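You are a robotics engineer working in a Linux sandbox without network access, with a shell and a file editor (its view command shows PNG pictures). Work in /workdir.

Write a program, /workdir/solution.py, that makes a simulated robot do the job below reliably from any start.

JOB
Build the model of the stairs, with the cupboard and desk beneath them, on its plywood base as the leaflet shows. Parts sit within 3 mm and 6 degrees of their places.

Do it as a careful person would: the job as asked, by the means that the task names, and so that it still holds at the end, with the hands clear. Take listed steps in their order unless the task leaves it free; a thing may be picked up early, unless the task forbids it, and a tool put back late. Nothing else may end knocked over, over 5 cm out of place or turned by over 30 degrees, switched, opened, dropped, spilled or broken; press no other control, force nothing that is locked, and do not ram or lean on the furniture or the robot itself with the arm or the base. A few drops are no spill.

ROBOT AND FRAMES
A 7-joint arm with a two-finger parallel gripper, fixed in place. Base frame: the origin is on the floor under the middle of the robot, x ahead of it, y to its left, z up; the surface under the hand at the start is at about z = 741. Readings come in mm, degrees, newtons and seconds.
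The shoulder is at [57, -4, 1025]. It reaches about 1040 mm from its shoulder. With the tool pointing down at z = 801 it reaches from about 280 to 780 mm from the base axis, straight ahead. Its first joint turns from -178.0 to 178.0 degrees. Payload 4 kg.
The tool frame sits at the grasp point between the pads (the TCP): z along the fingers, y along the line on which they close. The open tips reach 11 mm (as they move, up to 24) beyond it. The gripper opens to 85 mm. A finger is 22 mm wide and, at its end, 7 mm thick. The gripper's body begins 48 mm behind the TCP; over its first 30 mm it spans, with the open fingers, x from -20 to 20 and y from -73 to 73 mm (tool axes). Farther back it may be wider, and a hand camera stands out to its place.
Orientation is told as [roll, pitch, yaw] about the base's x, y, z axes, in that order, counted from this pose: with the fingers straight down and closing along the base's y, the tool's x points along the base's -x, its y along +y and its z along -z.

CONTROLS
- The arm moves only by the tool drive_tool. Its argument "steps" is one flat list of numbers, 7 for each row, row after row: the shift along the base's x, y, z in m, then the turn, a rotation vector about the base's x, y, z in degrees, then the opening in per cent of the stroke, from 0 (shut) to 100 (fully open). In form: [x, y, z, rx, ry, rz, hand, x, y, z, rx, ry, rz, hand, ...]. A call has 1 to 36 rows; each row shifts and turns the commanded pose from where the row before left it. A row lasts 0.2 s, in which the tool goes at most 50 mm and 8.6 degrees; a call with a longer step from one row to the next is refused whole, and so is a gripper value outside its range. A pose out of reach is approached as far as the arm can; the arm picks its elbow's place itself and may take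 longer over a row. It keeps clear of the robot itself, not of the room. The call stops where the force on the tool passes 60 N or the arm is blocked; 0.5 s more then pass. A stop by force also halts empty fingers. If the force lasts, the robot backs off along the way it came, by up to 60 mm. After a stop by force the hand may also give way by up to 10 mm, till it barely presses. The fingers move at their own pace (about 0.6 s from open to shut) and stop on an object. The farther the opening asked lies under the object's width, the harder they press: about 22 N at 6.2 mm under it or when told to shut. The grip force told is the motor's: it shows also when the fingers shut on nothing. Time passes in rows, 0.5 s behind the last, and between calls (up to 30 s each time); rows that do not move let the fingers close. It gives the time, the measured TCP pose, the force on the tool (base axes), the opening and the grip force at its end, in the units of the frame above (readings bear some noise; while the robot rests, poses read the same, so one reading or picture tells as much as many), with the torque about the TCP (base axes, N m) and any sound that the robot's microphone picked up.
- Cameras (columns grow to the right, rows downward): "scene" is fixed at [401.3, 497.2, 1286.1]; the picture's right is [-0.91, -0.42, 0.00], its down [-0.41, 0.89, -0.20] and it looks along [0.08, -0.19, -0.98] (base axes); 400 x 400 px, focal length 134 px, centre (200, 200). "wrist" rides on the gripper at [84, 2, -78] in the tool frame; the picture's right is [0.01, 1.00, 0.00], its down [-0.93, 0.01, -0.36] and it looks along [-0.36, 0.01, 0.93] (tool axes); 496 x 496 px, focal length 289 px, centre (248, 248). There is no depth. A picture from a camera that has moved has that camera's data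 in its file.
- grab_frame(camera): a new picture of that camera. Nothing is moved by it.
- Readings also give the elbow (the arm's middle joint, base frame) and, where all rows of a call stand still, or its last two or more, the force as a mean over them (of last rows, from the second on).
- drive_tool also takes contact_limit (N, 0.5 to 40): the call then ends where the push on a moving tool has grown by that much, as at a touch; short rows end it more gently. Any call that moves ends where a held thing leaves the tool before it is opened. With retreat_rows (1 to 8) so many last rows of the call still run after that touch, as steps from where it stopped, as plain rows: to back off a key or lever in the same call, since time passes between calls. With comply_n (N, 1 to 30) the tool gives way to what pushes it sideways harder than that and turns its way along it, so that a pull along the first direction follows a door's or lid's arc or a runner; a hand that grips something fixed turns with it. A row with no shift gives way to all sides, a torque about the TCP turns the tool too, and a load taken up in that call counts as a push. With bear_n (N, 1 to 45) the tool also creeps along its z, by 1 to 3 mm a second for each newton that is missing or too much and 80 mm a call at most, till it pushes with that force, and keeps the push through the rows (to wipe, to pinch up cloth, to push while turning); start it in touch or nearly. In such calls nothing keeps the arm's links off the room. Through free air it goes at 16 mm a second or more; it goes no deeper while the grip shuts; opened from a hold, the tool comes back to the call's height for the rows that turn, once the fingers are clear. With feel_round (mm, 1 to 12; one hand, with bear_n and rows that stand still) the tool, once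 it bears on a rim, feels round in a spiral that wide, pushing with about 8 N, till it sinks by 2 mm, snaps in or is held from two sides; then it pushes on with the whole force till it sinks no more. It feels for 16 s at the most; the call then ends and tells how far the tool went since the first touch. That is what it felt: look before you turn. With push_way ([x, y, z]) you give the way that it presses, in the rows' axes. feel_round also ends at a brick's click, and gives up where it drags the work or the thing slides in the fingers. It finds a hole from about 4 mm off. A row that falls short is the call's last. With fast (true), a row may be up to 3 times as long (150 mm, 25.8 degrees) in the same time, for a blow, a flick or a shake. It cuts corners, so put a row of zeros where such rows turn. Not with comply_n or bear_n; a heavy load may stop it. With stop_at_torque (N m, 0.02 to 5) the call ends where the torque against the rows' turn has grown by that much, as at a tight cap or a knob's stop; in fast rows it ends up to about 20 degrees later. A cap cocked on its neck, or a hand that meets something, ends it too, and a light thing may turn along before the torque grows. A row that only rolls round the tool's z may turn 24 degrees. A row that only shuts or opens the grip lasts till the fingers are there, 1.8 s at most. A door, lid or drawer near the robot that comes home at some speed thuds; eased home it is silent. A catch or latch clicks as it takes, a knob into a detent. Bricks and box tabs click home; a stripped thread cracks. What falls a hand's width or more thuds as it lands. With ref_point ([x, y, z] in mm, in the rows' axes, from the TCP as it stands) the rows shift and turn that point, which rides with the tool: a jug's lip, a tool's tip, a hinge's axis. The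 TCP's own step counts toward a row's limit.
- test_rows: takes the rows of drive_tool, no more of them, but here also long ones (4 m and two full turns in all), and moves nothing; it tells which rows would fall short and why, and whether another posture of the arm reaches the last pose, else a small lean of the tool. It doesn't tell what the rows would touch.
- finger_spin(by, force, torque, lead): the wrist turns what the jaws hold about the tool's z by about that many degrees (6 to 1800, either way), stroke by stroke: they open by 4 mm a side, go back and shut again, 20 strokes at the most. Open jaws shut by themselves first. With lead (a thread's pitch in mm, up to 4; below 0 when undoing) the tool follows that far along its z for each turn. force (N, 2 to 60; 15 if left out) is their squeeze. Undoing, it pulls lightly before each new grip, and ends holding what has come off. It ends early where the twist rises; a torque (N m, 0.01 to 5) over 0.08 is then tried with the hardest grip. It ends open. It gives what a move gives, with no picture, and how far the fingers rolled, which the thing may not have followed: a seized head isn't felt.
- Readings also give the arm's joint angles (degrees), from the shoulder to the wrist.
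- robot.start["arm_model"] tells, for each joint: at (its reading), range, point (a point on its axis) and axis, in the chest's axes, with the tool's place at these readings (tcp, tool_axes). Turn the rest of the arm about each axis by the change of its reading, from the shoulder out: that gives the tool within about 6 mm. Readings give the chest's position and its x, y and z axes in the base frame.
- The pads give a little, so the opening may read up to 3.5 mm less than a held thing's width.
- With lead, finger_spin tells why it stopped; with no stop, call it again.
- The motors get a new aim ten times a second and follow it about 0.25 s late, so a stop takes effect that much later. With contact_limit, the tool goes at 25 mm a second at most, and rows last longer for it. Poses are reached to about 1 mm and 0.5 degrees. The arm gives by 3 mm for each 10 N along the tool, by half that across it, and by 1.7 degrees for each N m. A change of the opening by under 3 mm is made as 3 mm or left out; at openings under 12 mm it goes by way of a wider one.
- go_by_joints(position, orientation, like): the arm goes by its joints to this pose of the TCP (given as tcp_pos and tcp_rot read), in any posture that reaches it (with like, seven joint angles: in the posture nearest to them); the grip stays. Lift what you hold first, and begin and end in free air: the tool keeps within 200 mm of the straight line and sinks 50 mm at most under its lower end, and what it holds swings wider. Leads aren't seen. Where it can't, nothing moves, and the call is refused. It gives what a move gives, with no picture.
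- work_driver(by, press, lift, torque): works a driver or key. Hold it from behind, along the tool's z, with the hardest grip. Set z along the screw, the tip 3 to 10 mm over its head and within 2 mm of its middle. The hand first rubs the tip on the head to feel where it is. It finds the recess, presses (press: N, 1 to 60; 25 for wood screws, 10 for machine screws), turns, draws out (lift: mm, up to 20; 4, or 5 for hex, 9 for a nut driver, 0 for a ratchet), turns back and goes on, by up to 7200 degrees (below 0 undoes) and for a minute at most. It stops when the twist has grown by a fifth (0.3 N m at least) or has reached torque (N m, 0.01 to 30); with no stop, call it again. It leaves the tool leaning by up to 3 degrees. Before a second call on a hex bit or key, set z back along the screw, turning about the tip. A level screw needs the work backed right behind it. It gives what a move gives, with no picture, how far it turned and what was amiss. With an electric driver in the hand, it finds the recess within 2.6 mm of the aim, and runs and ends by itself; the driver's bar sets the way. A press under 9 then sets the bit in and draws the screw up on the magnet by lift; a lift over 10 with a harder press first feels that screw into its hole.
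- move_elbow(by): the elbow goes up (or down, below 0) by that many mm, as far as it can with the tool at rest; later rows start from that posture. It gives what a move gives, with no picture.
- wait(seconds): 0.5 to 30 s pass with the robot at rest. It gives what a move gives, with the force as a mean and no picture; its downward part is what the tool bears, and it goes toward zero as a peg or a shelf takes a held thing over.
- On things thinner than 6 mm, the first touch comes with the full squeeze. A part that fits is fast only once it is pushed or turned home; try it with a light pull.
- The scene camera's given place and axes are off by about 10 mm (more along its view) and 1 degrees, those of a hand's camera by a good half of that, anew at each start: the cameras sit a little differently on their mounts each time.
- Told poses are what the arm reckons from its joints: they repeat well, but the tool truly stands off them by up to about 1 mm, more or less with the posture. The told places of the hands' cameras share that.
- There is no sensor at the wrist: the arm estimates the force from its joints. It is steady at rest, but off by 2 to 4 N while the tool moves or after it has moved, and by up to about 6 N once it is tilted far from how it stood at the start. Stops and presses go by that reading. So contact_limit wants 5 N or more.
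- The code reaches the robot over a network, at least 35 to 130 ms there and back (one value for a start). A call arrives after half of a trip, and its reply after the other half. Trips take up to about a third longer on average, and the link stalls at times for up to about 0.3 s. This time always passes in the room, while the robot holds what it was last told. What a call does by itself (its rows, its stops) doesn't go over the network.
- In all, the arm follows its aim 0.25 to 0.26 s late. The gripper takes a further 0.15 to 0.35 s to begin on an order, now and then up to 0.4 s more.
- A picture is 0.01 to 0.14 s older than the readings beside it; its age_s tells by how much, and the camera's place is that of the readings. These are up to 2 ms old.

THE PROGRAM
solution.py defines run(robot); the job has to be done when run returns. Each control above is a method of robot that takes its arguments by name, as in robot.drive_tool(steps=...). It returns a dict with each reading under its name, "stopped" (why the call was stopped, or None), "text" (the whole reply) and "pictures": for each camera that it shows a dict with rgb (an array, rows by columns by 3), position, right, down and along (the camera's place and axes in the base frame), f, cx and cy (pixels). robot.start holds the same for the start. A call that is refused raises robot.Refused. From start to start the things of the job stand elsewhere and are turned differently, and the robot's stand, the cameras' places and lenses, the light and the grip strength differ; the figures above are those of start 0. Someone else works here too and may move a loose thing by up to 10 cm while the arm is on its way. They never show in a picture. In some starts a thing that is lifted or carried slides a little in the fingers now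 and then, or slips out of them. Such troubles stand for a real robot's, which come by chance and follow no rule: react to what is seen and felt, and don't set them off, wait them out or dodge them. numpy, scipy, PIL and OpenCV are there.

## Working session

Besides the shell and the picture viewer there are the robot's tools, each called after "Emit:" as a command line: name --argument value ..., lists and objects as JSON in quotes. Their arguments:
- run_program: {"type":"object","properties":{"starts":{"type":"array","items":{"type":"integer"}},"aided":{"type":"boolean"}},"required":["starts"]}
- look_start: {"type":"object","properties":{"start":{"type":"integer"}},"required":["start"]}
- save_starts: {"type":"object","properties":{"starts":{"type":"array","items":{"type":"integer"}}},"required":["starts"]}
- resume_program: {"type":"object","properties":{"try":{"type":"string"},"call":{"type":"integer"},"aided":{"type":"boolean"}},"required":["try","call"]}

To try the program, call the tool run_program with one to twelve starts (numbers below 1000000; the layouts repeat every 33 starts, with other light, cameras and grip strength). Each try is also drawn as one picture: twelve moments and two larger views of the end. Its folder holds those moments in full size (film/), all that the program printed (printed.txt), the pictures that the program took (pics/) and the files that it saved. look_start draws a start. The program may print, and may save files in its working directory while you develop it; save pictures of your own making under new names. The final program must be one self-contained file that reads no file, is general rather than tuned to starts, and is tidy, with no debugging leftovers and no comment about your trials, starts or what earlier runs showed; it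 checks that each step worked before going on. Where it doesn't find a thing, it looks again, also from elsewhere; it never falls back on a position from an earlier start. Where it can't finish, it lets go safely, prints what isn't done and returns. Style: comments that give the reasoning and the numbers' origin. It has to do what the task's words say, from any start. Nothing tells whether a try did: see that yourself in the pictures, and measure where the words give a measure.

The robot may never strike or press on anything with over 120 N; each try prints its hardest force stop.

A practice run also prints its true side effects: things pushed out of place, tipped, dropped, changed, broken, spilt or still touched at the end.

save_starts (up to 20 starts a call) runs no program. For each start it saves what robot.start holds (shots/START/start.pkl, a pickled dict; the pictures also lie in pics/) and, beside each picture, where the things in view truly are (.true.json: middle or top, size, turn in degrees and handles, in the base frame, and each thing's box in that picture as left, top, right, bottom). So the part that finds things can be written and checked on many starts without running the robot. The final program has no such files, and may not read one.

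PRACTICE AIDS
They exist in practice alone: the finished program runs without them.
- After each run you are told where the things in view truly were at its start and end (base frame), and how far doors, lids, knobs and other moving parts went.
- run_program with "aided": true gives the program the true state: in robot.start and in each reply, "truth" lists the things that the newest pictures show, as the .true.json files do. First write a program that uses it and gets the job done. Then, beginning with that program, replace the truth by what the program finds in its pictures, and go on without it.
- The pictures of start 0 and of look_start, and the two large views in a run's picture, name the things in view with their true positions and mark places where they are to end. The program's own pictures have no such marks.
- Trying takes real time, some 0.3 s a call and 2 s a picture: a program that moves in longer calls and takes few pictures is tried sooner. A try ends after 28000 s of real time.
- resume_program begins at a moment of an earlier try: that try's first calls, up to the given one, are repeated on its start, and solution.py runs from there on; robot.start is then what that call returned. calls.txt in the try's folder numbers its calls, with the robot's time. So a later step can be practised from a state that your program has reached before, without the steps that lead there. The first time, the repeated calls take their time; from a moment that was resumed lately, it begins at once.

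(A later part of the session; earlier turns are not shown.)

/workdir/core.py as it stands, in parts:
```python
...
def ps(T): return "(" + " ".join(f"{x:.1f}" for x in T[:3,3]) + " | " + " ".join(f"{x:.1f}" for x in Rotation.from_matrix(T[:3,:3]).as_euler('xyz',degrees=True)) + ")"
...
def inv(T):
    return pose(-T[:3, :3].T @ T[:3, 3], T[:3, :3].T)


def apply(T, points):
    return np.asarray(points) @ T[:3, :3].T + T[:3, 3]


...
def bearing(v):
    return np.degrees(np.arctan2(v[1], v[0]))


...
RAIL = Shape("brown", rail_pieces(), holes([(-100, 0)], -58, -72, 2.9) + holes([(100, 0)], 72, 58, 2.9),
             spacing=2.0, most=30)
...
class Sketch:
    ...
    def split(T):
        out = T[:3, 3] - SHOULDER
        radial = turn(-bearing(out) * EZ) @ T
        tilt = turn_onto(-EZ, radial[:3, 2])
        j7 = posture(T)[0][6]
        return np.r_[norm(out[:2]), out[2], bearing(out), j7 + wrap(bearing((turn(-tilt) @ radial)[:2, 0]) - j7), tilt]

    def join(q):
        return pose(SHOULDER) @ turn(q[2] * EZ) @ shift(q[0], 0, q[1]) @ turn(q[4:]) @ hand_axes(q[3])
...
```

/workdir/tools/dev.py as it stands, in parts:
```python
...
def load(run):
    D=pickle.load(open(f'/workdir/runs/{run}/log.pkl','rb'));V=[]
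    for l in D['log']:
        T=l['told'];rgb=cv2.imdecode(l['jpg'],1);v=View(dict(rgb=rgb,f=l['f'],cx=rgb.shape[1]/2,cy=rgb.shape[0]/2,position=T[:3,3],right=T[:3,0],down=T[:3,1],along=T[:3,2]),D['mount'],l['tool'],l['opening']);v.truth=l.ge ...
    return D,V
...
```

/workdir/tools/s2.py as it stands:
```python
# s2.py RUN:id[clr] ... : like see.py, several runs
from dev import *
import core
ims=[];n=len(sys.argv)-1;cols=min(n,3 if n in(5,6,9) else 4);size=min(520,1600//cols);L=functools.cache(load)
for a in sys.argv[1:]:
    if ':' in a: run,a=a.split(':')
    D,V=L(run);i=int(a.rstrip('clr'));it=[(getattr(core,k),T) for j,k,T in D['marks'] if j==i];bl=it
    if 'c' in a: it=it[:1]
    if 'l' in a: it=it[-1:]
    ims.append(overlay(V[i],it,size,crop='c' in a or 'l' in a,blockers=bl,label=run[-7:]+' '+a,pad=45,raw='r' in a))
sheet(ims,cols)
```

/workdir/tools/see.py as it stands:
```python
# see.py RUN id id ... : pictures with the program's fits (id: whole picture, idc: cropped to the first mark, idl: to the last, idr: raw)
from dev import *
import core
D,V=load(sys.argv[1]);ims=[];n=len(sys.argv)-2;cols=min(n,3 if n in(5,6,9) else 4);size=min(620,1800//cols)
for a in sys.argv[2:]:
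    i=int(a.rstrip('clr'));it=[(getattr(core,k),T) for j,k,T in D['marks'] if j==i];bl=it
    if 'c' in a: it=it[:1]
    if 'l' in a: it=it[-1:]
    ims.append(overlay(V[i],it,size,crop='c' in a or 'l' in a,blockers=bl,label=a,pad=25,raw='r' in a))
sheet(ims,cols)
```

```bash
cd /workdir && sed -n "/== checkpoint 5 /,/== checkpoint 5t2 /p" runs/032_start77/notes.txt | cut -c1-200 | head -30; cd tools; python3 s2.py 032_start77:51 52 53 54 55 57 58r 59r
```

```text
== checkpoint 5 call 160 t 329.10 real 683
pick open string 1.73 0.00 0.97 0.76 28 28 (24.0 0.0 105.9 | 180.0 0.0 180.0)
 remeasure 51 0.82 (-204.1 -21.1 -14.8 | -0.2 -0.0 83.8)
 remeasure 52 0.92 (-204.3 -21.4 -15.0 | -0.2 -0.0 83.8)
 at (0.4 0.4 0.3 | 0.1 -0.2 0.1) [-0.7  0.2  0.3]
 shut 12.00 (0.3 0.1 0.1 | 0.0 -0.2 0.1) [-0.5  0.1  0.5] 35.40 8.07
 held 53 0.91 99 (0.1 0.3 0.6 | 0.4 -6.0 -0.4) 12.00 TRUE [0.3 0.5 1.1] foot 1.5 tilt 6
 way [-205  -20   85] [-211  -54  105] [-159 -134  105] [ -92 -140  106] [ -6 -74 107] [  0 -40  95]
  [172] drive_tool stopped in row 12: the arm was blocked; the commanded pose is now the measured one [50, 27, -12, 100, 6, 39, 121]
 NOT ARRIVED (213.6 -39.6 -12.0 | -6.2 -8.8 -63.8) [-0.3  8.1 -8.3] [ 50.  27. -12. 101.   6.  40. 122.]
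 held 54 0.10 124 (0.3 0.2 0.3 | -0.1 0.0 0.2) 22.80 TRUE [10.3 -2.8 -7.2] foot -39.1 tilt 38
TROUBLE the open string has turned in the fingers
== checkpoint 5t1 call 173 t 352.00 real 709
 way [-200  -93  125] [-205  -21   94]
 NOT ARRIVED (0.2 -6.9 -4.1 | 0.4 2.7 3.7) [ 0.3 -2.4  3.5] [ 49.  52. -15.  57.   7.  79. 142.]
 held 55 0.92 123 (1.1 -0.0 1.1 | -0.0 -11.0 0.0) 12.00 TRUE [0.  0.6 0.7] foot 1.2 tilt 8
 way [-199  -22   94] [-204  -20   89]
 NOT ARRIVED (-1.0 -0.6 -2.7 | -0.2 -0.1 -0.2) [ 2.1 -3.2  5. ] [ 49.  51. -15.  60.   8.  75. 144.]
 held 56 0.92 120 (0.0 0.0 0.1 | -0.0 3.3 0.1) 12.00 TRUE [0.1 0.1 1. ] foot 0.4 tilt 8
 way [-204  -19   92] [-205  -21   90]
 NOT ARRIVED (-1.8 -0.1 -2.0 | -0.2 -0.0 -0.3) [ 3.5 -2.4  7.5] [ 49.  51. -15.  60.   9.  75. 144.]
 held 57 0.92 119 (-0.1 -0.0 0.1 | 0.0 0.3 -0.0) 12.00 TRUE [-0.3  0.5  0.8] foot 0.5 tilt 7
 stage 0.08
 stage 0.08
 stage 0.14
 hunt [58, 59, 60] 0.14 (19.3 11.5 64.3 | -101.4 -7.6 145.1)
 stage 0.08
 stage 0.10
 stage 0.10
 hunt [58, 59, 60, 61, 62, 63, 64, 65, 66, 67, 68, 69, 70, 71, 72, 73, 74, 75, 76] 0.10 (28.1 -49.9 -0.4 | 0.5 0.3 175.8)
```

View /workdir/v/a.png

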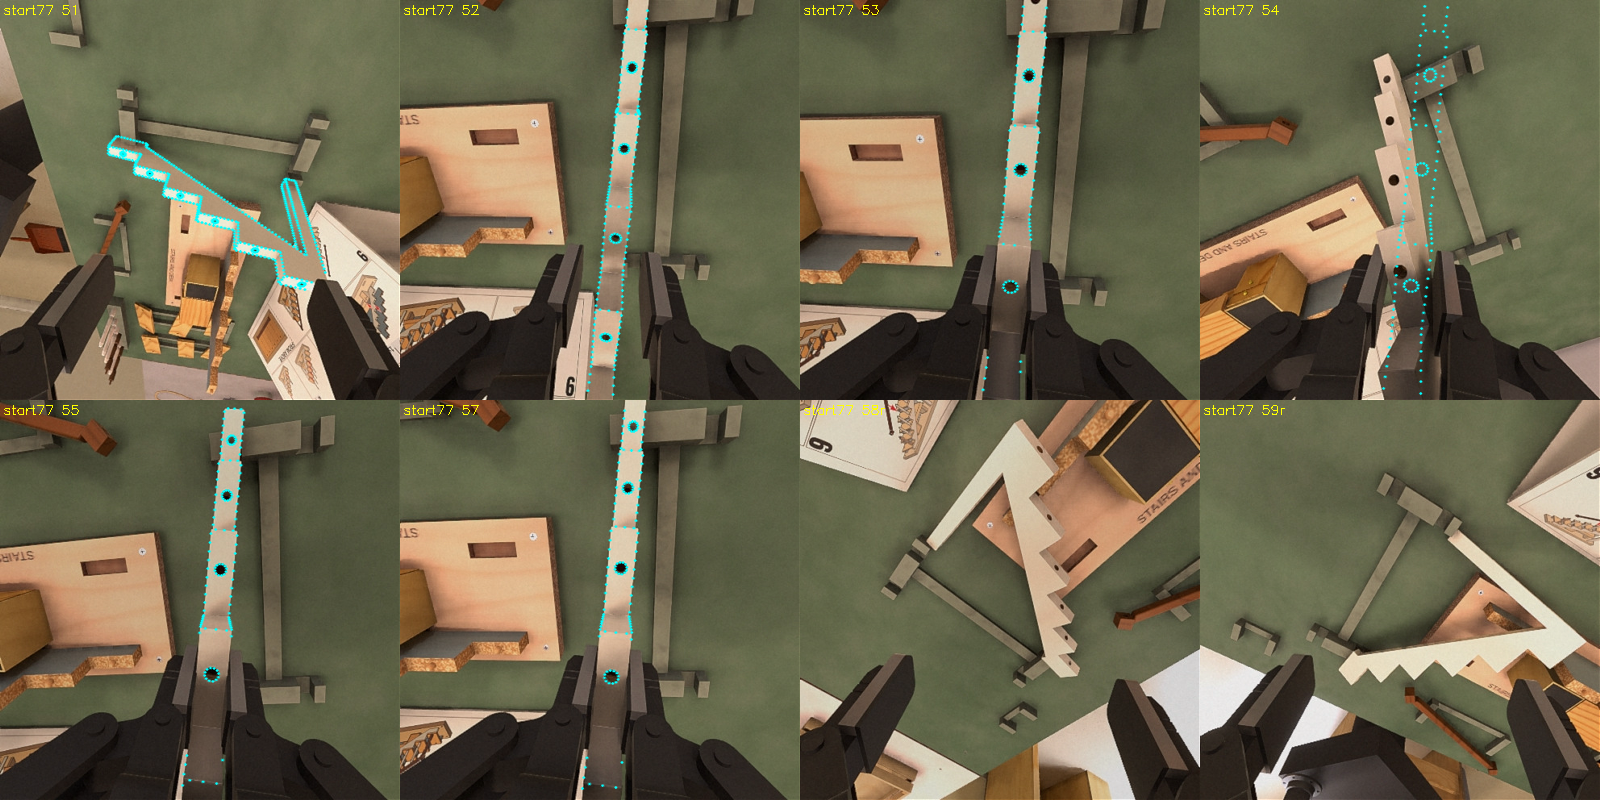

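```bash
cd /workdir && cat src/20_models.py; cat src/70_finder.py
```

```text
# ----------------------------------------------------------------------------
# The kit. Sizes are measured from the parts. The model frame has its origin in
# the middle of the base's top, x up the stairs, y to the wall string and z up.
# A part's own frame has the axes that it will have in the finished model.
# ----------------------------------------------------------------------------

BASE_THICK, SLOT_DEPTH, TREAD_THICK, TENON = 18.0, 8.0, 6.0, 17.0
RUN, RISE, FIRST_RISE = 40.0, 26.0, 28.0
STRING_Y, CUPBOARD_X, LEG_X = 40.0, -14.0, 88.5
STEP_X = -102.0 + RUN * np.arange(6)          # pins and holes of the strings
STEP_Z = FIRST_RISE + RISE * np.arange(6)     # over a string's foot
PITCH = np.degrees(np.arctan2(RISE, RUN))
RAIL_AXES = turn(-PITCH * EY)                 # x along the handrail
RAIL_END = 2.5 * np.array([RUN, 0, RISE])


def pin(x, y, z, height, radius):
    return x, y, [(z, radius), (z + height - 2, radius), (z + height, radius / 2)]


def holes(places, z_top, z_bottom, radius):
    return [(circle(x, y, z, radius), n) for x, y in places
            for z, n in ((z_top, EZ), (z_bottom, -EZ)) if z is not None]


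def plate(outline, thickness=12.0):
    """An upright board with a convex outline in x and z."""
    return Solid([(x, y, z) for x, z in outline for y in (-thickness / 2, thickness / 2)])


def open_string_boards():
    def soffit(x):
        return 8 + (x + 80) * RISE / RUN
    boards = [box((-120, -80), 12, (0, FIRST_RISE)), box((106, 120), 12, (0, STEP_Z[5]))]
    for k in range(1, 6):
        a, b = -120 + RUN * k, min(-80 + RUN * k, 106)
        boards.append(plate([(a, soffit(a)), (b, soffit(b)), (b, STEP_Z[k]), (a, STEP_Z[k])]))
    return boards


def rail_pieces():
    """A 12 x 10 bar with rounded corners, and a block at each end."""
    section = [(i * y, j * z / np.cos(np.radians(PITCH))) for y, z in ((5.95, 3.7), (4.65, 5))
               for i in (-1, 1) for j in (-1, 1)]
    bar = Solid([(x, y, z + x * RISE / RUN) for x in (-92.15, 92.15) for y, z in section])
    return [bar] + [box((92.15 * s, 107.85 * s), 15.7, (58.15 * s, 71.85 * s)) for s in (-1, 1)]


BASE = Shape("wood", [box(296, 128, (-BASE_THICK, 0))],
             [(rectangle(x, y, 0, length + 0.6, width + 0.6), EZ) for x, y, length, width in
              ((0, STRING_Y, 240, 12), (-100, -STRING_Y, 40, 12), (113, -STRING_Y, 14, 12), (LEG_X, 0, 12, 50))],
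             [pin(CUPBOARD_X + x, 6, 0, 9.5, 2.5) for x in (-11, 11)], spacing=4.0)
CUPBOARD = Shape("wood", [box(44, 50, (0, 56)), box((22, 38), 50, (30, 40))],
                 [(rectangle(0, 0, 56, 40.9, 46.9), EZ)], [pin(32, 0, 40, 6, 2)], slate=[EZ])
LEG = Shape("wood", [box(12, 50, (0, 48))], turned=[pin(0, 0, 48, 6, 2)], spacing=2.5)
WELL = Shape("wood", [box(89.5, 50, (0, 4))] + [box(89.5, (21.6 * s, 25 * s), (4, 14)) for s in (-1, 1)]
             + [box((41.35 * s, 44.75 * s), 43.2, (4, 14)) for s in (-1, 1)],
             holes(((-35.25, 0), (35.25, 0)), 4, 0, 2.4))
LID = Shape("wood", [box(89.4, (-27.8, 25), (0, 2.5)), box(82, 42, (-3, 0)),      # top, plug and splayed lip
                     Solid([(x, y, z) for x in (-44.7, 44.7)
                            for y, z in ((-27.8, 2.5), (-25.7, 0), (-28.1, -13.4), (-30.6, -13))])])
WALL_STRING = Shape("wood", [box((x - 18, x + 22), 12, (0, z)) for x, z in zip(STEP_X, STEP_Z)],
                    turned=[pin(x, 0, z, 6, 2.5) for x, z in zip(STEP_X, STEP_Z)], slate=[EY, -EY], spacing=4.0)
OPEN_STRING = Shape("white", open_string_boards(),
                    [(circle(x, 0, z, 2.8), EZ) for x, z in zip(STEP_X, STEP_Z)], spacing=4.0)
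TREAD = Shape("wood", [box(43, 100, (0, TREAD_THICK))], holes(((0, -STRING_Y), (0, STRING_Y)), TREAD_THICK, 0, 2.9))
TENON_PROFILE = [(0, 0), (0, 1.3), (2, 2.5), (TENON, 2.5)]
BALUSTER = Shape("white", turned=[(0, 0, TENON_PROFILE + [
    (TENON, 5), (31, 5), (34.5, 3.8), (40.3, 5), (90, 4.2), (95, 2.6), (95, 0)])])
NEWEL = Shape("brown", turned=[(0, 0, TENON_PROFILE + [
    (TENON, 6.9), (38, 6.9), (42, 4.4), (49, 6.3), (73, 4.7), (77, 6.9), (97, 6.9),
    (97, 2.5), (105, 2.5), (107, 1.3), (107, 0)])])
RAIL = Shape("brown", rail_pieces(), holes([(-100, 0)], -58, -72, 2.9) + holes([(100, 0)], 72, 58, 2.9),
             spacing=2.0, most=30)
LEAFLET = Shape("white", [Solid([(x, y, z) for x in (-210, 210)
                                 for y, z in ((0, 5.4), (150, 265.2), (151, 264.6), (1, 4.8))])], spacing=10.0)


def fitting(x, y, length, width, height):
    return box((x - length / 2, x + length / 2), (y - width / 2, y + width / 2), (-BASE_THICK, height - BASE_THICK))


# The racks are fixed to the bench like the base, so they are given in the model frame.
MAT_X, MAT_Y = (-550, 530), (-250, 430)
POST_RACK = Shape("white", [fitting(303.5, -180, 242, 32, 22)])
RACKS = [POST_RACK] + [Shape("white", bars, spacing=10.0) for bars in (
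    [fitting(x, -6, 10, 208, 10) for x in (210, 260, 342, 392)] + [fitting(301, 93, 192, 10, 5)],
    [fitting(-243, y, 87, 18, 18) for y in (-120, 93.5)] + [fitting(-242, -13, 15, 196, 6)],
    [fitting(x, -165, 12, 50, 12) for x in (-70, 70)] + [fitting(0, -144, 128, 10, 5)],
    [fitting(x, -177.5, 10, 30, 15) for x in (-375, -325)] + [fitting(-350, -167, 40, 10, 5)])]
# The wall, and room for whatever stands on the bench beyond the mat's ends.
SURROUNDINGS = [Shape("white", [solid], spacing=100.0) for solid in (
    fitting(0, MAT_Y[1] + 100, 1600, 200, 900),
    fitting(MAT_X[0] - 170, 90, 300, 680, 80), fitting(MAT_X[1] + 170, 90, 300, 680, 80))]


FINGER_WIDTH = 22.0


def tip_reach(opening):
    """How far the fingertips stand beyond the TCP: they swing on 57.5 mm links."""
    return np.sqrt(57.5 ** 2 - (opening / 2 - 5.7) ** 2) - 32.6


def finger_solids(opening):
    """Pad, backing and links of both fingers, in the tool frame."""
    y, tip = opening / 2, tip_reach(opening)
    knuckle = 64 + 0.11 * opening
    outlines = [(FINGER_WIDTH, [(y, tip), (y + 7.5, tip), (y + 7.5, tip - 38), (y, tip - 38)]),
                (FINGER_WIDTH, [(y + 7, tip - 12), (y + 14, tip - 38), (y + 7, tip - 38)]),
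                (42, [(y + 2, tip - 39), (y + 15, tip - 38), (y + 32, tip - 44), (knuckle, tip - 80),
                      (knuckle, tip - 96), (40, -95), (10, -95), (y + 1, tip - 48)])]
    return [Solid([(x, side * v, z) for v, z in outline for x in (-width / 2, width / 2)])
            for width, outline in outlines for side in (-1, 1)]


# Palm, wrist, camera, its bracket, the arm's own camera housing and the cable box, in the tool frame,
# as the fixed camera shows them. The link behind the wrist is flattened and does not turn with the tool.
HAND_BODY = np.vstack([solid.cloud(11) for solid in (
    box(42, 80, (-90, -60)), Solid(np.vstack([circle(0, 0, z, 39) for z in (-225, -84)])),
    box((72, 106), 40, (-114, -74)), box((36, 85), 20, (-120, -104)),
    box((35, 75), 94, (-165, -135)), box((-59, -36), 44, (-128, -82)))])
WRIST_LINK = np.vstack([circle(0, 0, z, 39, 18) * (1, 1 + min(-z - 225, 60) / 200, 1) for z in range(-240, -350, -15)])


@functools.lru_cache(maxsize=None)
def finger_cloud(opening):
    return np.vstack([solid.cloud(6 if k < 4 else 12) for k, solid in enumerate(finger_solids(opening))])


# ----------------------------------------------------------------------------
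# Getting to know the bench: the base, the camera's mount, the leaflet, the parts.
# ----------------------------------------------------------------------------

BENCH_Z = 741.0        # as told, give or take a centimetre

# Till they have been found, parts as high as a string may stand anywhere round the base, and the leaflet behind it.
UNSEEN = [Shape("white", [solid], spacing=100.0) for solid in (
    fitting(-360, 90, 380, 680, 170), fitting(350, 90, 360, 680, 115), fitting(0, -170, 340, 160, 115),
    Solid([(x, y, z - BASE_THICK) for x in (-380, 380) for y, z in ((70, 0), (220, 270), (430, 270), (430, 0))]))]


class Finder(Mover):

    def heading(self, angle):
        """A bearing in the model frame as a bearing in the robot's."""
        return bearing(self.base[:2, 0]) + angle

    def find_base(self):
        """With the hand's camera, from high above. The fixed camera tells where to look first."""
        guesses = [base_in(View(self.arm.picture("scene")))[1]]
        guesses += [turn(azimuth * EZ) @ shift(580, 0, BENCH_Z) @ turn(-90 * EZ) for azimuth in range(80, -60, -25)]
        self.arm.unfold()
        for self.base in guesses:
            spot = self.base[:3, 3]
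            score, self.base = base_in(self.look_at(spot, 420, bearing(spot - SHOULDER), 5))
            note("base", score, ps(self.base))
            if score > 0.62:
                return
        raise Trouble("the plywood base cannot be found")

    def refit_base(self, views, freedom, mount_freedom, reaches=(6, 4, 2.5, 1.5, 1.5)):
        found = fit(BASE, self.base, views, freedom, pose(self.base[:3, 3]), self.things()[1:], reaches, mount_freedom)
        self.base, self.arm.mount[:] = found.pose, self.arm.mount @ found.mount
        return found

    def calibrate(self):
        """The camera sits some 5 mm off its told place. Views of the base from all sides show by how much."""
        arm = self.arm
        views = [self.look_at(self.base[:3, 3], 310, self.heading(90))]
        self.refit_base(views, [8, 8, 8, 1e-4, 1e-4, 2], 1e-4, (10, 6, 4, 2.5, 1.5))
        for x, distance, angle, slant in ((0, 310, 220, 21), (-30, 290, 170, 5), (0, 300, -40, 21), (40, 240, 10, 40),
                                          (-50, 215, 0, 21), (60, 215, 90, 21), (55, 215, 180, 21)):
            views.append(self.look_at(apply(self.base, x * EX), distance, self.heading(angle), slant))
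            self.refit_base(views, [5, 5, 5, 1e-4, 1e-4, 1], [5, 5, 5, 0.7, 0.7, 0.7], (14, 10, 6, 4, 2.5, 1.5))

        # Pictures tell the camera's height over the base, but only a touch tells the fingers'.
        arm.try_strength()
        arm.set_grip(13)
        above = self.base @ shift(45, -10, tip_reach(arm.grip) + 14) @ hand_axes(180)
        self.travel(above)
        if arm.drive(straight(above, shift(z=-24) @ above, 1.5), contact_limit=6):
            raise Trouble("the base is not where it seems to be")
        error = shift(z=apply(inv(self.base) @ arm.tool, tip_reach(arm.opening) * EZ)[2])
        arm.glide([above])
        told = above @ arm.camera
        self.base, arm.mount[:] = error @ self.base, inv(told) @ error @ told @ arm.mount
        found = self.refit_base(views, [2, 2, 1e-4, 1e-4, 1e-4, 0.5], [2, 2, 2, 0.3, 0.3, 0.3])
        note("calibrated", arm.strength, found.support, error[2, 3], ps(self.base), ps(arm.mount))

    def overview(self):
        """Pictures of the whole mat from above, and closer ones from the side of the slender posts in their rack."""
        spots = [(x, -130) for x in (0, -220, -420)] + [(x, 110) for x in (-420, -220, 0, 200, 380)]
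        spots = apply(self.top, [(x, y, 0) for x, y in spots + [(380, -130), (200, -130)]])
        posts = apply(self.base, POST_RACK.centre + [(-60, 0, 50), (60, 0, 50)])
        return ([self.look_at(spot, 340, bearing(spot - SHOULDER), 8) for spot in spots]
                + [self.look_at(spot, 210, self.heading(90), 35) for spot in posts])

    def find_leaflet(self, views):
        """The hand has to keep off the leaflet. Its lower corners are bright inside and dark outside."""
        rim = [(x, 0, 0, 1) for x in range(-195, 196, 39)] + [(210 * s, h, -s, 0) for s in (-1, 1) for h in (15, 35, 55)]
        x, h, dx, dh = np.transpose(rim)
        sheet = shift(z=5.4) @ turn(60 * EX)
        inside, outside = (apply(sheet, np.c_[x + step * dx, h + step * dh, 0 * x]) for step in (6, -6))
        places = np.array(list(itertools.product(range(-200, 200, 5), range(70, 300, 4), [0])))
        scored = []
        for yaw in np.arange(-30, 30.1, 1.5):
            points = apply(self.top, apply(turn(yaw * EZ), np.array([inside, outside]))[:, None] + places[:, None])
            score = np.zeros(len(places))
            for view in views:
                uv = view.project(points)
                (a, a_free), (b, b_free) = ([sample(image, p) for image in (view.rgb[..., 1], view.free)] for p in uv)
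                score += (np.log((a + 9.0) / (b + 9.0)).clip(-0.7, 0.7) * (a_free & b_free)).sum(1)
            scored.append((score.max(), self.top @ shift(*places[score.argmax()]) @ turn(yaw * EZ)))
        start = max(scored, key=lambda s: s[0])[1]
        found = fit(LEAFLET, start, views, [5, 5, 0.5, 0.3, 0.3, 2], pose(start[:3, 3]))
        note("leaflet", found.support, ps(inv(self.top) @ found.pose))
        self.leaflet = found.pose

    def blot_known(self, views):
        """The leaflet's drawings look like parts, and the handrail's rounded corners like a tread's edge."""
        for view in views:
            view.unblot()
            view.blot_edges(self.blockers())
            for shape, T in self.things():
                if shape in (LEAFLET, RAIL):
                    view.blot_out(shape, T)

    def may_rest(self, shape, T, margin):
        """Whether a shape would touch something that can bear it, give or take the margin, and have the room."""
        bearers = Room([thing for thing in self.blockers() if thing[0] is not LEAFLET], self.top)
        points = apply(T, shape.cloud)
        height, off_bench = bearers.height(points), apply(inv(self.top) @ T, shape.centre)[1] < MAT_Y[0] - 10
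        if off_bench or height < -margin or min(height, bearers.gap(points)) > margin or overlaps(shape, T, self.things()):
            return False
        # What cuts through a board is not freed by a small shift. An upright part may stand in a slot or a hole.
        boards = Room([thing for thing in bearers.obstacles if thing[0].flat_sided], self.top)
        return T[2, 2] > 0.9 or any(boards.gap(points + 0.7 * margin * unit(np.array(way))) > -0.7
                                    for way in itertools.product((0, 1, -1), repeat=3))

    def matches(self, survey, shape, rests, keep):
        """(score, pose) for the places where a shape may lie as in one of the rests, the best first."""
        blockers, scored = self.blockers(), []
        for rest in rests:
            upright_post = not shape.flat_sided and rest[2, 2] > 0.9
            for T in survey.candidates(shape, rest, 0 if upright_post else 360, keep):
                if self.may_rest(shape, T, 12):
                    near = best_views(survey.views, shape, T, blockers)
                    scored += [rate(shape, T, near, blockers, tilted) for tilted in (False, True)]
        return sorted(scored, key=lambda s: -s[0])

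    def find_parts(self, views):
        """Give poses to as many parts as the views show."""
        # Parts with more features go first, so that a plainer shape is not laid on them.
        survey = Survey(views, self.top, MAT_X, MAT_Y)
        for kind in (OPEN_STRINGS, WALL_STRINGS, CUPBOARDS, WELLS, RAILS, NEWELS, BALUSTERS, TREADS, LIDS, LEGS):
            self.blot_known(views)
            wanted = [p for p in self.parts if p.kind is kind]
            for score, T in self.matches(survey, kind.shape, kind.rests, len(wanted) + 6):
                if self.may_rest(kind.shape, T, 6):
                    note("found" if wanted else "   next", kind.name, score, ps(inv(self.top) @ T))
                    if not wanted or score < min(0.45, 0.6 * kind.clear):
                        break
                    wanted.pop(0).pose = kind.nearest_twin(T, self.top @ kind.rests[0])

    def hunt(self, part, views, xs, ys):
        """The score and the pose of the best match for a part that may lie on any face, anywhere, or be propped up."""
        kind, shape, place = part.kind, part.shape, self.base @ part.place
        survey, blockers, best = Survey(views, self.top, xs, ys), self.blockers(), (0.0, None)
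        self.blot_known(views)

        def lying(heights):
            return [shift(z=height) @ face for face in kind.faces for height in heights]

        def rounds():
            """By its edges, or at its place; level on the mat, a rack or the base; level on the model."""
            starts = Sketch(views, self.top, blockers).candidates(shape, 16)
            scored = [rate(shape, T, best_views(views, shape, T, blockers), blockers, True) for T in starts]
            yield distinct(shape, [s for s in scored if self.may_rest(shape, s[1], 8)], 3) + [place]
            yield distinct(shape, self.matches(survey, shape, kind.rests + lying((0, 9, 18)), 3), 4)
            model = Survey(views, self.top, *np.transpose([BASE.low - 60, BASE.high + 60])[:2])
            yield distinct(shape, self.matches(model, shape, lying(range(30, 180, 13)), 2), 3)
        for starts in rounds():
            for start in starts:
                score, T = polish(shape, start, best_views(views, shape, start, blockers), blockers)
                if score > best[0] and (norm((T - place)[:3, 3]) < 9 or self.may_rest(shape, T, 4)):
                    best = score, T
            note(" stage", best[0])
            if best[0] > 0.82 * kind.clear:
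                break
        note(" hunt", [view.id for view in views], best[0], best[1] is not None and ps(inv(self.top) @ best[1]))
        if best[1] is not None:
            for view in views: mark(view, shape, best[1])
        return best

    def look_round(self, spot, distance):
        return [self.look_at(spot, distance, bearing(spot - SHOULDER) + side, 25) for side in (-80, 0, 80)]

    def look_model_over(self):
        """Pictures of the model from its open sides."""
        return [self.look_at(apply(self.base, (x, -20, z)), 270, self.heading(angle), slant) for x, z, angle, slant in
                ((-50, 70, -140, 50), (40, 50, -100, 65), (60, 50, -30, 65), (50, 170, -60, 45))]

    def refresh(self, views, xs, ys):
        """A part that falls or is pushed may shift its loose neighbours. Follow those that the views show."""
        for part in [p for p in self.parts if p.pose is not None and not p.fitted]:
            was, part.pose = part.pose, None
            self.blot_known(views)
            if sum(view.shows(apply(was, part.shape.skin), self.blockers()).mean() for view in views) > 1.5:
                score, T = rate(part.shape, was, views, self.blockers(), True)
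                if score < 0.6 * part.kind.clear:
                    score, T = self.hunt(part, views, xs, ys)
                if score > 0.75 * part.kind.clear and norm(apply(T - was, part.shape.centre)) > 2:
                    note("refreshed", part.kind.name, score, ps(inv(self.top) @ was), ps(inv(self.top) @ T))
                    was = part.kind.nearest_twin(T, was)
            part.pose = was

    def find_again(self, part):
        """Look round the place where a part was last, and failing that everywhere. A close look has to confirm it."""
        def patch(spot, half):
            return [(middle - half, middle + half) for middle in apply(inv(self.top), spot)[:2]]
        self.rise()
        last, part.pose, part.fitted, views, best = part.pose, None, False, [], (0.0, None)
        for nearby in (True, False, False)[last is None:]:
            if nearby:
                spot = apply(self.top, apply(inv(self.top) @ last, part.shape.centre) * (1, 1, 0))
                views, area = self.look_round(spot, 320), patch(spot, 220)
                self.refresh(views, *area)
            elif len(views) < 10:
                views, area = views + self.look_model_over() + self.overview(), (MAT_X, MAT_Y)
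            score, T = self.hunt(part, views, *area)
            if score > 0.3:
                spot = apply(T, part.shape.centre)
                views += self.look_round(spot, 150 + part.shape.radius)
                best = max(best, self.hunt(part, views[-3:], *patch(spot, part.shape.radius + 30)), key=lambda s: s[0])
            if best[0] > 0.75 * part.kind.clear:
                break
        if best[0] < 0.62 * part.kind.clear:
            raise Stuck(f"the {part.kind.name} cannot be found")
        part.pose = part.kind.nearest_twin(best[1], self.top if last is None else last)


def base_in(view):
    """The score and the pose of the best match for the whole base in one picture. Its open side faces the robot."""
    survey = Survey([view], shift(z=BENCH_Z), (0, 850), (-600, 800))
    starts = [T @ turn(half * EZ) for T in survey.candidates(BASE, shift(z=BASE_THICK), 360, 5) for half in (0, 180)]
    fits = [fit(BASE, T @ shift(x, 0, z), [view], [9, 9, 10, 1e-4, 1e-4, 3], reaches=(4, 3, 2, 1.5, 1.5))
            for T in starts if apply(inv(T), SHOULDER)[1] < 0 for x in (-8, 0, 8) for z in (-15, 0, 15)]
    scores = [f.support * colour_match(BASE, f.pose, [view], enough=0.4) * view.shows(apply(f.pose, BASE.skin)).mean()
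              for f in fits]
    return max(scores), fits[np.argmax(scores)].pose


def rate(shape, T, views, blockers, tilted):
    """Fit a shape and score it by its edges and its colour. A free tilt flatters the fit, so it costs a little."""
    tilt = 5 if tilted else 0.2
    found = fit(shape, T, views, [3, 3, 3, tilt, tilt, 4], None, blockers, (4, 3, 2, 1.5, 1.5))
    colour = colour_match(shape, found.pose, views, blockers, 0.6)
    return found.support * colour * ramp(found.count, 0, 60) - 0.03 * tilted, found.pose


def polish(shape, T, views, blockers):
    """Like rate, from a rough start: turn, tip and shift the shape for as long as that betters its score."""
    best, gain = rate(shape, T, views, blockers, True), 1.0
    while gain > 0.01:
        score, T = best
        centre = apply(T, shape.centre)
        moves = [(turn(yaw * EZ, centre), False) for yaw in (0, 180)]
        moves += [(turn(roll * T[:3, :3] @ shape.long_axis, centre), True) for roll in range(30, 360, 30) if shape.flat_sided]
        moves += [(turn(angle * axis, centre), True) for angle in (12, 28) for axis in circle(0, 0, 0, 1, 6)]
        moves += [(pose(step * axis), True) for step in (-7, 7) for axis in T[:3, :3].T]
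        best = max([best] + [rate(shape, M @ T, views, blockers, tilted) for M, tilted in moves], key=lambda s: s[0])
        gain = best[0] - score
    return best


def overlaps(shape, T, things):
    """Whether a shape would reach into one of the things, or lie under it."""
    points = apply(T, shape.skin[::2])
    inside = np.any([other.distance(apply(inv(U), points)) < -0.7 for other, U in things], 0)
    same = any(norm(apply(U, other.centre) - apply(T, shape.centre)) < 12 for other, U in things)
    return same or inside.mean() > 0.12 or in_sight(points, points[0] + 1e3 * EZ, things).mean() < 0.3


def best_views(views, shape, T, blockers):
    """The four views that show most of a shape, the best last."""
    points = apply(T, shape.skin[::4])
    return sorted(views, key=lambda view: view.shows(points, blockers).mean() / norm(view.eye - points.mean(0)))[-4:]
```

```bash
cd /workdir && sed -n "/== checkpoint 3t1 /,/== checkpoint 3t5 /p" runs/032_start74/notes.txt | cut -c1-170 | head -30; grep "found handrail\|refreshed" runs/032_start74/notes.txt; cd tools; python3 s2.py 032_start74:48 49 55 56 67 68 91 92
```

```text
== checkpoint 3t1 call 137 t 291.40 real 613
 stage 0.89
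 hunt [45, 46, 47] 0.89 (-150.4 -114.3 7.6 | -11.1 0.0 86.2)
 stage 0.89
 hunt [48, 49, 50] 0.89 (-150.2 -114.0 7.6 | -11.7 0.0 86.2)
REVIEW cupboard 0.62 533 (0.4 -0.1 0.6 | -0.1 -0.8 -1.0) 51
REVIEW desk leg 0.68 133 (-0.5 -0.5 -0.0 | -0.1 -0.2 1.2) 51
REVIEW desk well 0.75 620 (-0.5 -0.6 -0.5 | 0.0 -0.6 -0.4) 51
pick desk lid 8.04 5.67 1.59 0.78 59.60 69.60 (-25.0 -1.5 20.2 | 180.0 0.0 0.0)
 remeasure 55 0.84 (-149.8 -114.0 -10.5 | -11.6 0.1 86.3)
 remeasure 56 0.89 (-150.2 -114.2 -10.6 | -11.7 -0.1 86.3)
 at (0.2 0.4 -0.9 | 0.2 0.0 -0.0) [-1.   1.1  0.7]
 shut 42.80 (1.7 1.8 -5.4 | 0.4 0.2 0.2) [ 0.  -1.5  9. ] 5.40 42.62
TROUBLE the fingers did not close on the desk lid
== checkpoint 3t3 call 173 t 382.90 real 721
 stage 0.89
 hunt [57, 58, 59] 0.89 (-154.4 -113.1 7.6 | -11.1 0.1 86.0)
 stage 0.90
 hunt [60, 61, 62] 0.90 (-154.3 -113.1 7.5 | -11.6 0.0 86.0)
REVIEW cupboard 0.63 532 (0.5 -0.2 0.4 | -0.3 -1.1 -0.7) 63
REVIEW desk leg 0.70 134 (-0.5 -0.4 -0.1 | 0.0 -0.2 1.5) 63
REVIEW desk well 0.74 622 (-0.3 -0.6 -0.5 | 0.0 -0.6 -0.3) 63
pick desk lid 8.14 5.67 1.71 0.76 63.60 69.60 (-25.0 -1.5 20.2 | 180.0 0.0 180.0)
 remeasure 67 0.89 (-154.2 -113.0 -10.6 | -11.7 0.0 86.0)
  [203] move_elbow  [39, 47, -9, 89, 20, 53, 129]
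 remeasure 68 0.83 (-154.0 -112.9 -10.6 | -11.7 0.1 86.0)
 at (0.7 -0.2 -11.2 | -0.1 -0.1 -0.1) [-1.8  0.2  2.2]
 shut 64.00 (0.7 -0.2 -11.2 | -0.1 -0.1 -0.1) [-1.8  0.2  2.2] 0.10 63.60
TROUBLE the fingers did not close on the desk lid
== checkpoint 3t5 call 207 t 473.80 real 855
found handrail 0.68 (17.0 -159.3 17.9 | -89.9 0.0 138.9)
```

View /workdir/v/a.png

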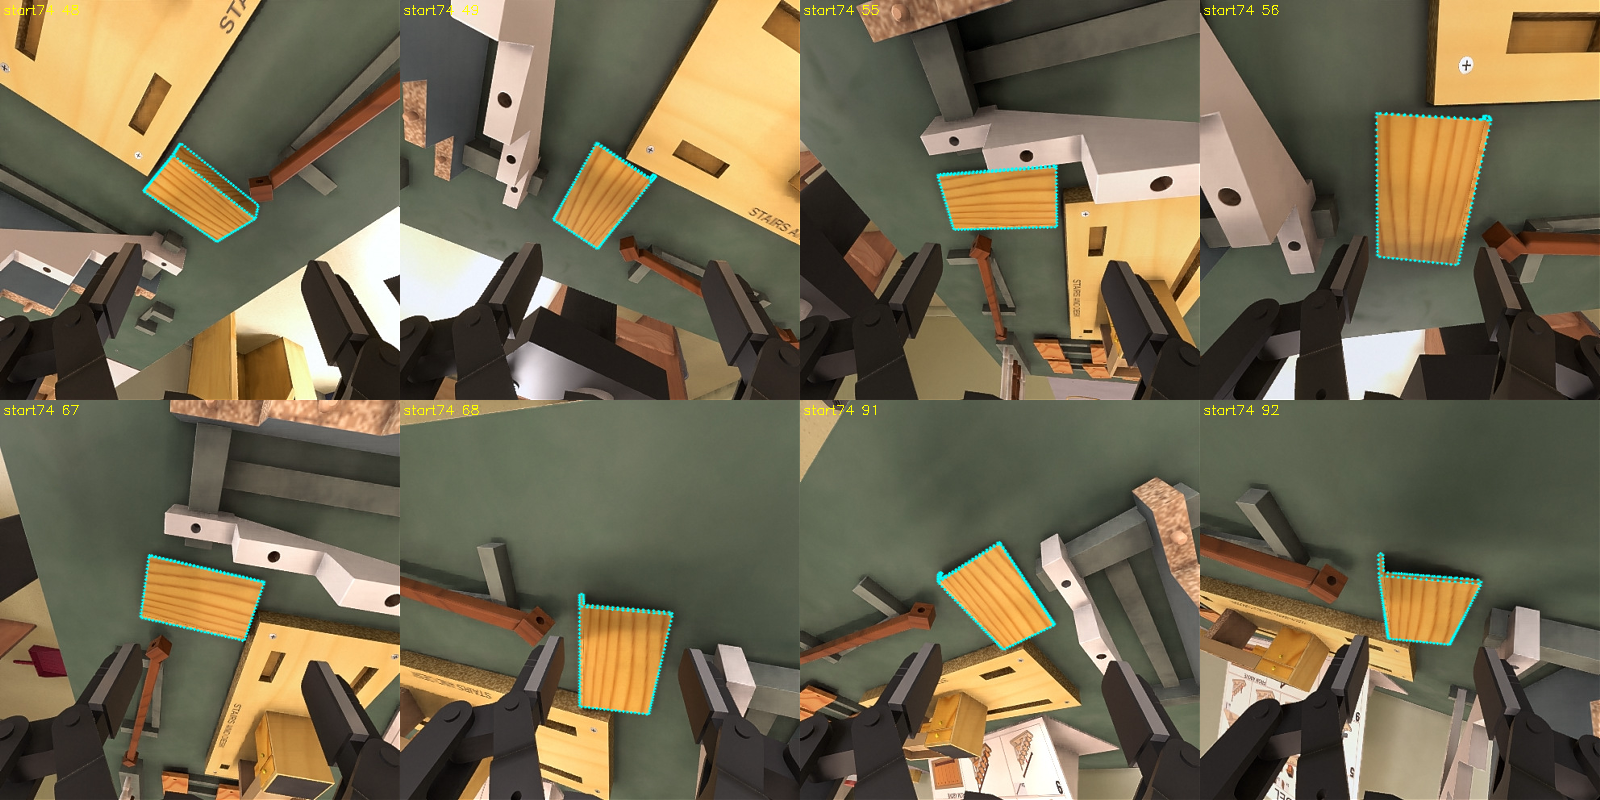

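```bash
cd /workdir && cat > tools/t41.py <<'E'
import glob,re,collections
S=collections.defaultdict(collections.Counter);ex=[]
for d in sorted(glob.glob('/workdir/runs/0[123]*')):
    try: L=open(d+'/notes.txt').read().split('\n')
    except OSError: continue
    if int(d.split('/')[-1][:3])<20 or any(l.startswith('FORCED') for l in L): continue
    for i,l in enumerate(L):
        if l.startswith('pick '):
            m=re.match(r'pick ([a-z ]+) (\S+) (\S+) (\S+) (\S+) (\S+)',l);out='ok';shut=''
            for k in L[i+1:]:
                if k.startswith(' shut'): shut=k
                if k.startswith(('pick ','== check')): break
                if k.startswith('TROUBLE'): out='drop' if 'slipped' in k else 'miss' if 'did not close' in k else 'moved' if 'where it was' in k or 'otherwise' in k else ' '.join(k.split()[-3:]);break
            name=m[1]
            if name=='desk lid':
                name+=' top' if float(m[6])%1>.55 else ' deep'
                if 'top' in name: ex.append((d[-11:],m[3],m[6],shut[5:62],out))
            S[name][out]+=1
for k,v in S.items(): print(k,dict(v))
for e in ex: print(*e)
E
python3 tools/t41.py | cut -c1-150; cd tools; python3 - <<'E'
from dev import *
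D,V=load('032_start74');base=D['base']
print(apply(inv(base),np.array([458,133,759.])),-118-bearing(base[:2,0]))
T=D['check']['3t3']['parts'][18][0];print(ps(inv(base)@T),apply(inv(base)@T,RAIL.centre))
E
```

```text
cupboard {'ok': 57, 'moved': 11, 'drop': 1}
desk leg {'ok': 50, 'drop': 1}
desk well {'ok': 53, 'moved': 3}
desk lid top {'ok': 34, 'drop': 6, 'miss': 8, 'moved': 1}
wall string {'ok': 53, 'drop': 1}
open string {'ok': 51, 'drop': 2, 'has to go': 1, 'in the fingers': 1}
tread {'ok': 300, 'miss': 2, 'to its place': 1, 'moved': 1, 'drop': 5, 'in its place': 2, 'has to go': 1}
baluster {'ok': 182, 'moved': 9, 'has to go': 1, 'drop': 4, 'not go in': 3}
newel post {'ok': 88, 'in its place': 1, 'cannot take it': 1, 'moved': 1}
handrail {'ok': 98, 'to its place': 4, 'moved': 22, 'miss': 1, 'in its place': 1, 'drop': 3, 'not go in': 3, 'on its way': 4}
desk lid deep {'moved': 4, 'ok': 15, 'miss': 1, 'drop': 1}
021_start16 4.00 69.60  53.10 (0.1 -0.2 0.5 | 0.1 0.0 -0.0) [-1.5  0.2  1.2] 19. ok
021_start17 4.75 69.60  52.80 (0.2 -0.2 -0.7 | -0.0 0.0 -0.1) [ 1.8 -0.6  1.7] 1 ok
021_start18 4.00 69.60  53.20 (0.1 -0.5 -0.3 | 0.1 -0.1 -0.1) [-0.2  1.   0.8] 2 ok
021_start19 4.00 69.60  52.70 (-0.9 0.1 -0.7 | 0.0 0.1 0.0) [-2.5  0.4  2.5] 24. ok
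021_start33 4.00 69.60  53.00 (0.1 -0.2 0.2 | 0.2 0.1 -0.0) [-2.1  0.7  1.4] 22. ok
024_start16 4.00 69.60  52.90 (0.1 -0.4 -0.4 | 0.1 -0.2 0.3) [-3.  -2.   4.3] 17 ok
024_start17 4.75 69.60  52.80 (0.3 0.3 0.2 | -0.1 0.0 0.1) [-2.  -0.2  2.8] 16.5 drop
024_start17 4.75 69.60  53.20 (-0.0 -0.4 -0.3 | 0.2 -0.1 0.0) [-0.2 -1.2  1. ] 1 ok
024_start33 4.00 69.60  53.00 (-0.1 -0.0 -0.7 | 0.0 -0.0 0.1) [-0.5  1.8  3.1] 2 ok
024_start34 4.00 63.60  52.90 (-0.1 -0.6 -0.4 | 0.0 -0.0 0.0) [ 0.   0.2 -1.1] 1 drop
024_start34 5.67 69.60  53.20 (0.0 0.3 0.0 | -0.0 0.0 -0.0) [ 1.5  0.  -0.1] 17. ok
024_start36 7.17 69.60  53.20 (0.2 -0.0 0.5 | -0.2 0.0 -0.1) [ 1.4 -2.8  2. ] 16 ok
024_start40 4.75 69.60  52.90 (0.1 -0.1 -0.1 | -0.2 -0.0 -0.1) [0.4 0.2 0.2] 23. ok
024_start41 4.00 69.60  52.80 (-0.1 0.0 -1.2 | -0.2 0.1 0.0) [2.2 0.4 2.8] 18.60 ok
024_start42 4.00 69.60  52.70 (-0.3 0.3 -0.9 | -0.0 -0.2 -0.1) [ 1.3 -0.3  2.7]  ok
024_start43 4.00 69.60  52.80 (-0.2 -0.1 -0.4 | 0.1 -0.1 0.1) [-0.8  0.9  2.6] 2 ok
028_start36 7.17 69.60  52.80 (0.2 -0.4 -0.3 | 0.1 -0.3 0.1) [ 0.1 -1.4  1.7] 14 ok
028_start43 4.00 69.60  52.80 (0.3 0.0 -0.4 | 0.2 -0.1 -0.1) [-0.9  0.9 -1. ] 23 ok
028_start45 4.00 69.60  52.80 (-0.1 0.3 -0.5 | 0.2 -0.0 -0.1) [0.  0.2 0.6] 28.8 ok
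028_start46 4.75 69.60  52.90 (-0.3 0.7 -0.1 | 0.1 -0.0 -0.2) [-0.5  1.2  0.8] 1 ok
028_start47 4.00 69.60  53.30 (0.6 -1.0 -0.3 | -0.3 -0.2 -0.1) [ 0.6 -1.8  0.1]  ok
028_start48 4.75 69.60  53.30 (0.1 0.8 0.2 | -0.0 -0.1 -0.0) [ 0.6 -0.2  1.2] 14 ok
028_start49 4.00 69.60  53.20 (-0.6 0.1 -0.2 | 0.0 0.2 -0.2) [0.4 2.9 1.7] 22.20 ok
028_start51 4.00 69.60  52.80 (0.2 -0.4 -0.9 | -0.2 0.1 -0.3) [-1.1  1.   1. ] 1 ok
029_start46 4.75 69.60  52.90 (-0.3 0.4 -0.2 | -0.1 0.1 -0.2) [-0.3  1.1  0.9] 1 drop
029_start46 4.00 69.60  52.90 (-0.8 -0.1 -0.7 | -0.0 0.0 0.0) [ 0.   0.9 -0.2] 1 drop
029_start46 4.00 69.60  53.20 (-0.5 -0.8 0.3 | 0.1 -0.2 -0.1) [0.3 2.9 0.6] 19.7 drop
029_start46 4.00 69.60  52.90 (0.1 -0.4 -0.3 | 0.3 -0.0 0.2) [-1.1  0.6  1.5] 19 ok
029_start50 4.75 69.60  52.80 (-1.4 0.7 -0.3 | 0.1 -0.2 0.1) [-0.9 -1.1  2. ] 15 ok
029_start52 4.00 69.60  37.90 (1.1 2.0 -6.2 | 0.1 0.0 0.1) [-0.1 -1.1  5.2] 2.40 miss
029_start52 4.00 69.60  52.80 (0.2 -0.3 0.5 | 0.1 -0.2 -0.0) [-1.9  1.   0.8] 21 ok
029_start66 4.00 69.60  52.70 (0.3 0.3 -0.3 | 0.3 0.0 0.2) [0.7 1.  2.5] 20.60 5 ok
029_start67 4.00 63.60  52.80 (-0.2 0.3 -0.1 | -0.2 -0.1 -0.1) [-1.3  1.7  2.2]  ok
029_start69 7.17 69.60  52.70 (0.8 -0.2 -1.0 | 0.1 0.0 0.0) [ 2.5 -0.1 -1. ] 24. ok
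029_start71 5.50 59.60  moved
029_start73 4.75 69.60  52.90 (-0.2 -0.2 0.0 | -0.3 0.0 -0.2) [0.7 0.4 0. ] 18.2 ok
032_start66 4.00 69.60  53.30 (0.1 -0.4 0.2 | -0.1 0.2 0.1) [0.4 1.1 1.7] 26.90  ok
032_start74 4.00 69.60  52.80 (0.6 0.1 -1.2 | 0.1 0.2 -0.2) [-1.9 -0.5  2.7] 23. drop
032_start74 5.67 59.60  42.80 (1.7 1.8 -5.4 | 0.4 0.2 0.2) [ 0.  -1.5  9. ] 5.40 miss
032_start74 5.67 63.60  64.00 (0.7 -0.2 -11.2 | -0.1 -0.1 -0.1) [-1.8  0.2  2.2] miss
032_start74 5.67 59.60  42.80 (0.9 0.8 -5.1 | 0.7 0.2 0.2) [-0.7  0.   7.6] 4.50 miss
032_start74 5.50 59.60  59.20 (-1.0 -0.0 -12.0 | -0.3 0.0 -0.0) [-1.1  0.2  2.6] miss
032_start74 5.50 59.60  59.20 (0.8 -0.2 -12.1 | 0.2 -0.2 -0.1) [-0.4  2.2 -0.5]  miss
032_start74 5.50 59.60  59.20 (-0.9 0.8 -12.4 | -0.2 -0.4 0.0) [-0.3  1.2 -0.7]  miss
032_start74 5.50 59.60  59.20 (1.0 -0.2 -12.1 | -0.1 0.1 0.1) [-0.1  0.9 -0.5] 0 miss
032_start75 4.00 69.60  53.10 (-0.4 0.2 -0.0 | 0.2 -0.1 -0.0) [-0.1 -0.8  0.7] 2 ok
032_start76 4.00 69.60  53.20 (0.4 0.3 0.1 | 0.1 -0.2 0.2) [-0.7  1.  -0.6] 21.9 ok
032_start78 4.00 69.60  52.90 (0.2 -0.1 -0.1 | 0.1 -0.1 0.1) [0.6 1.2 2.8] 18.50 ok
032_start79 4.75 69.60  53.20 (-0.2 0.1 -0.2 | 0.2 0.0 -0.2) [-0.5  1.2  0.1] 24 ok
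[  17.82 -159.22    0.4 ] -41.6375317331747
(17.0 -159.3 -0.1 | -90.1 -0.0 -41.1) [  16.99 -159.3    -0.11]
```

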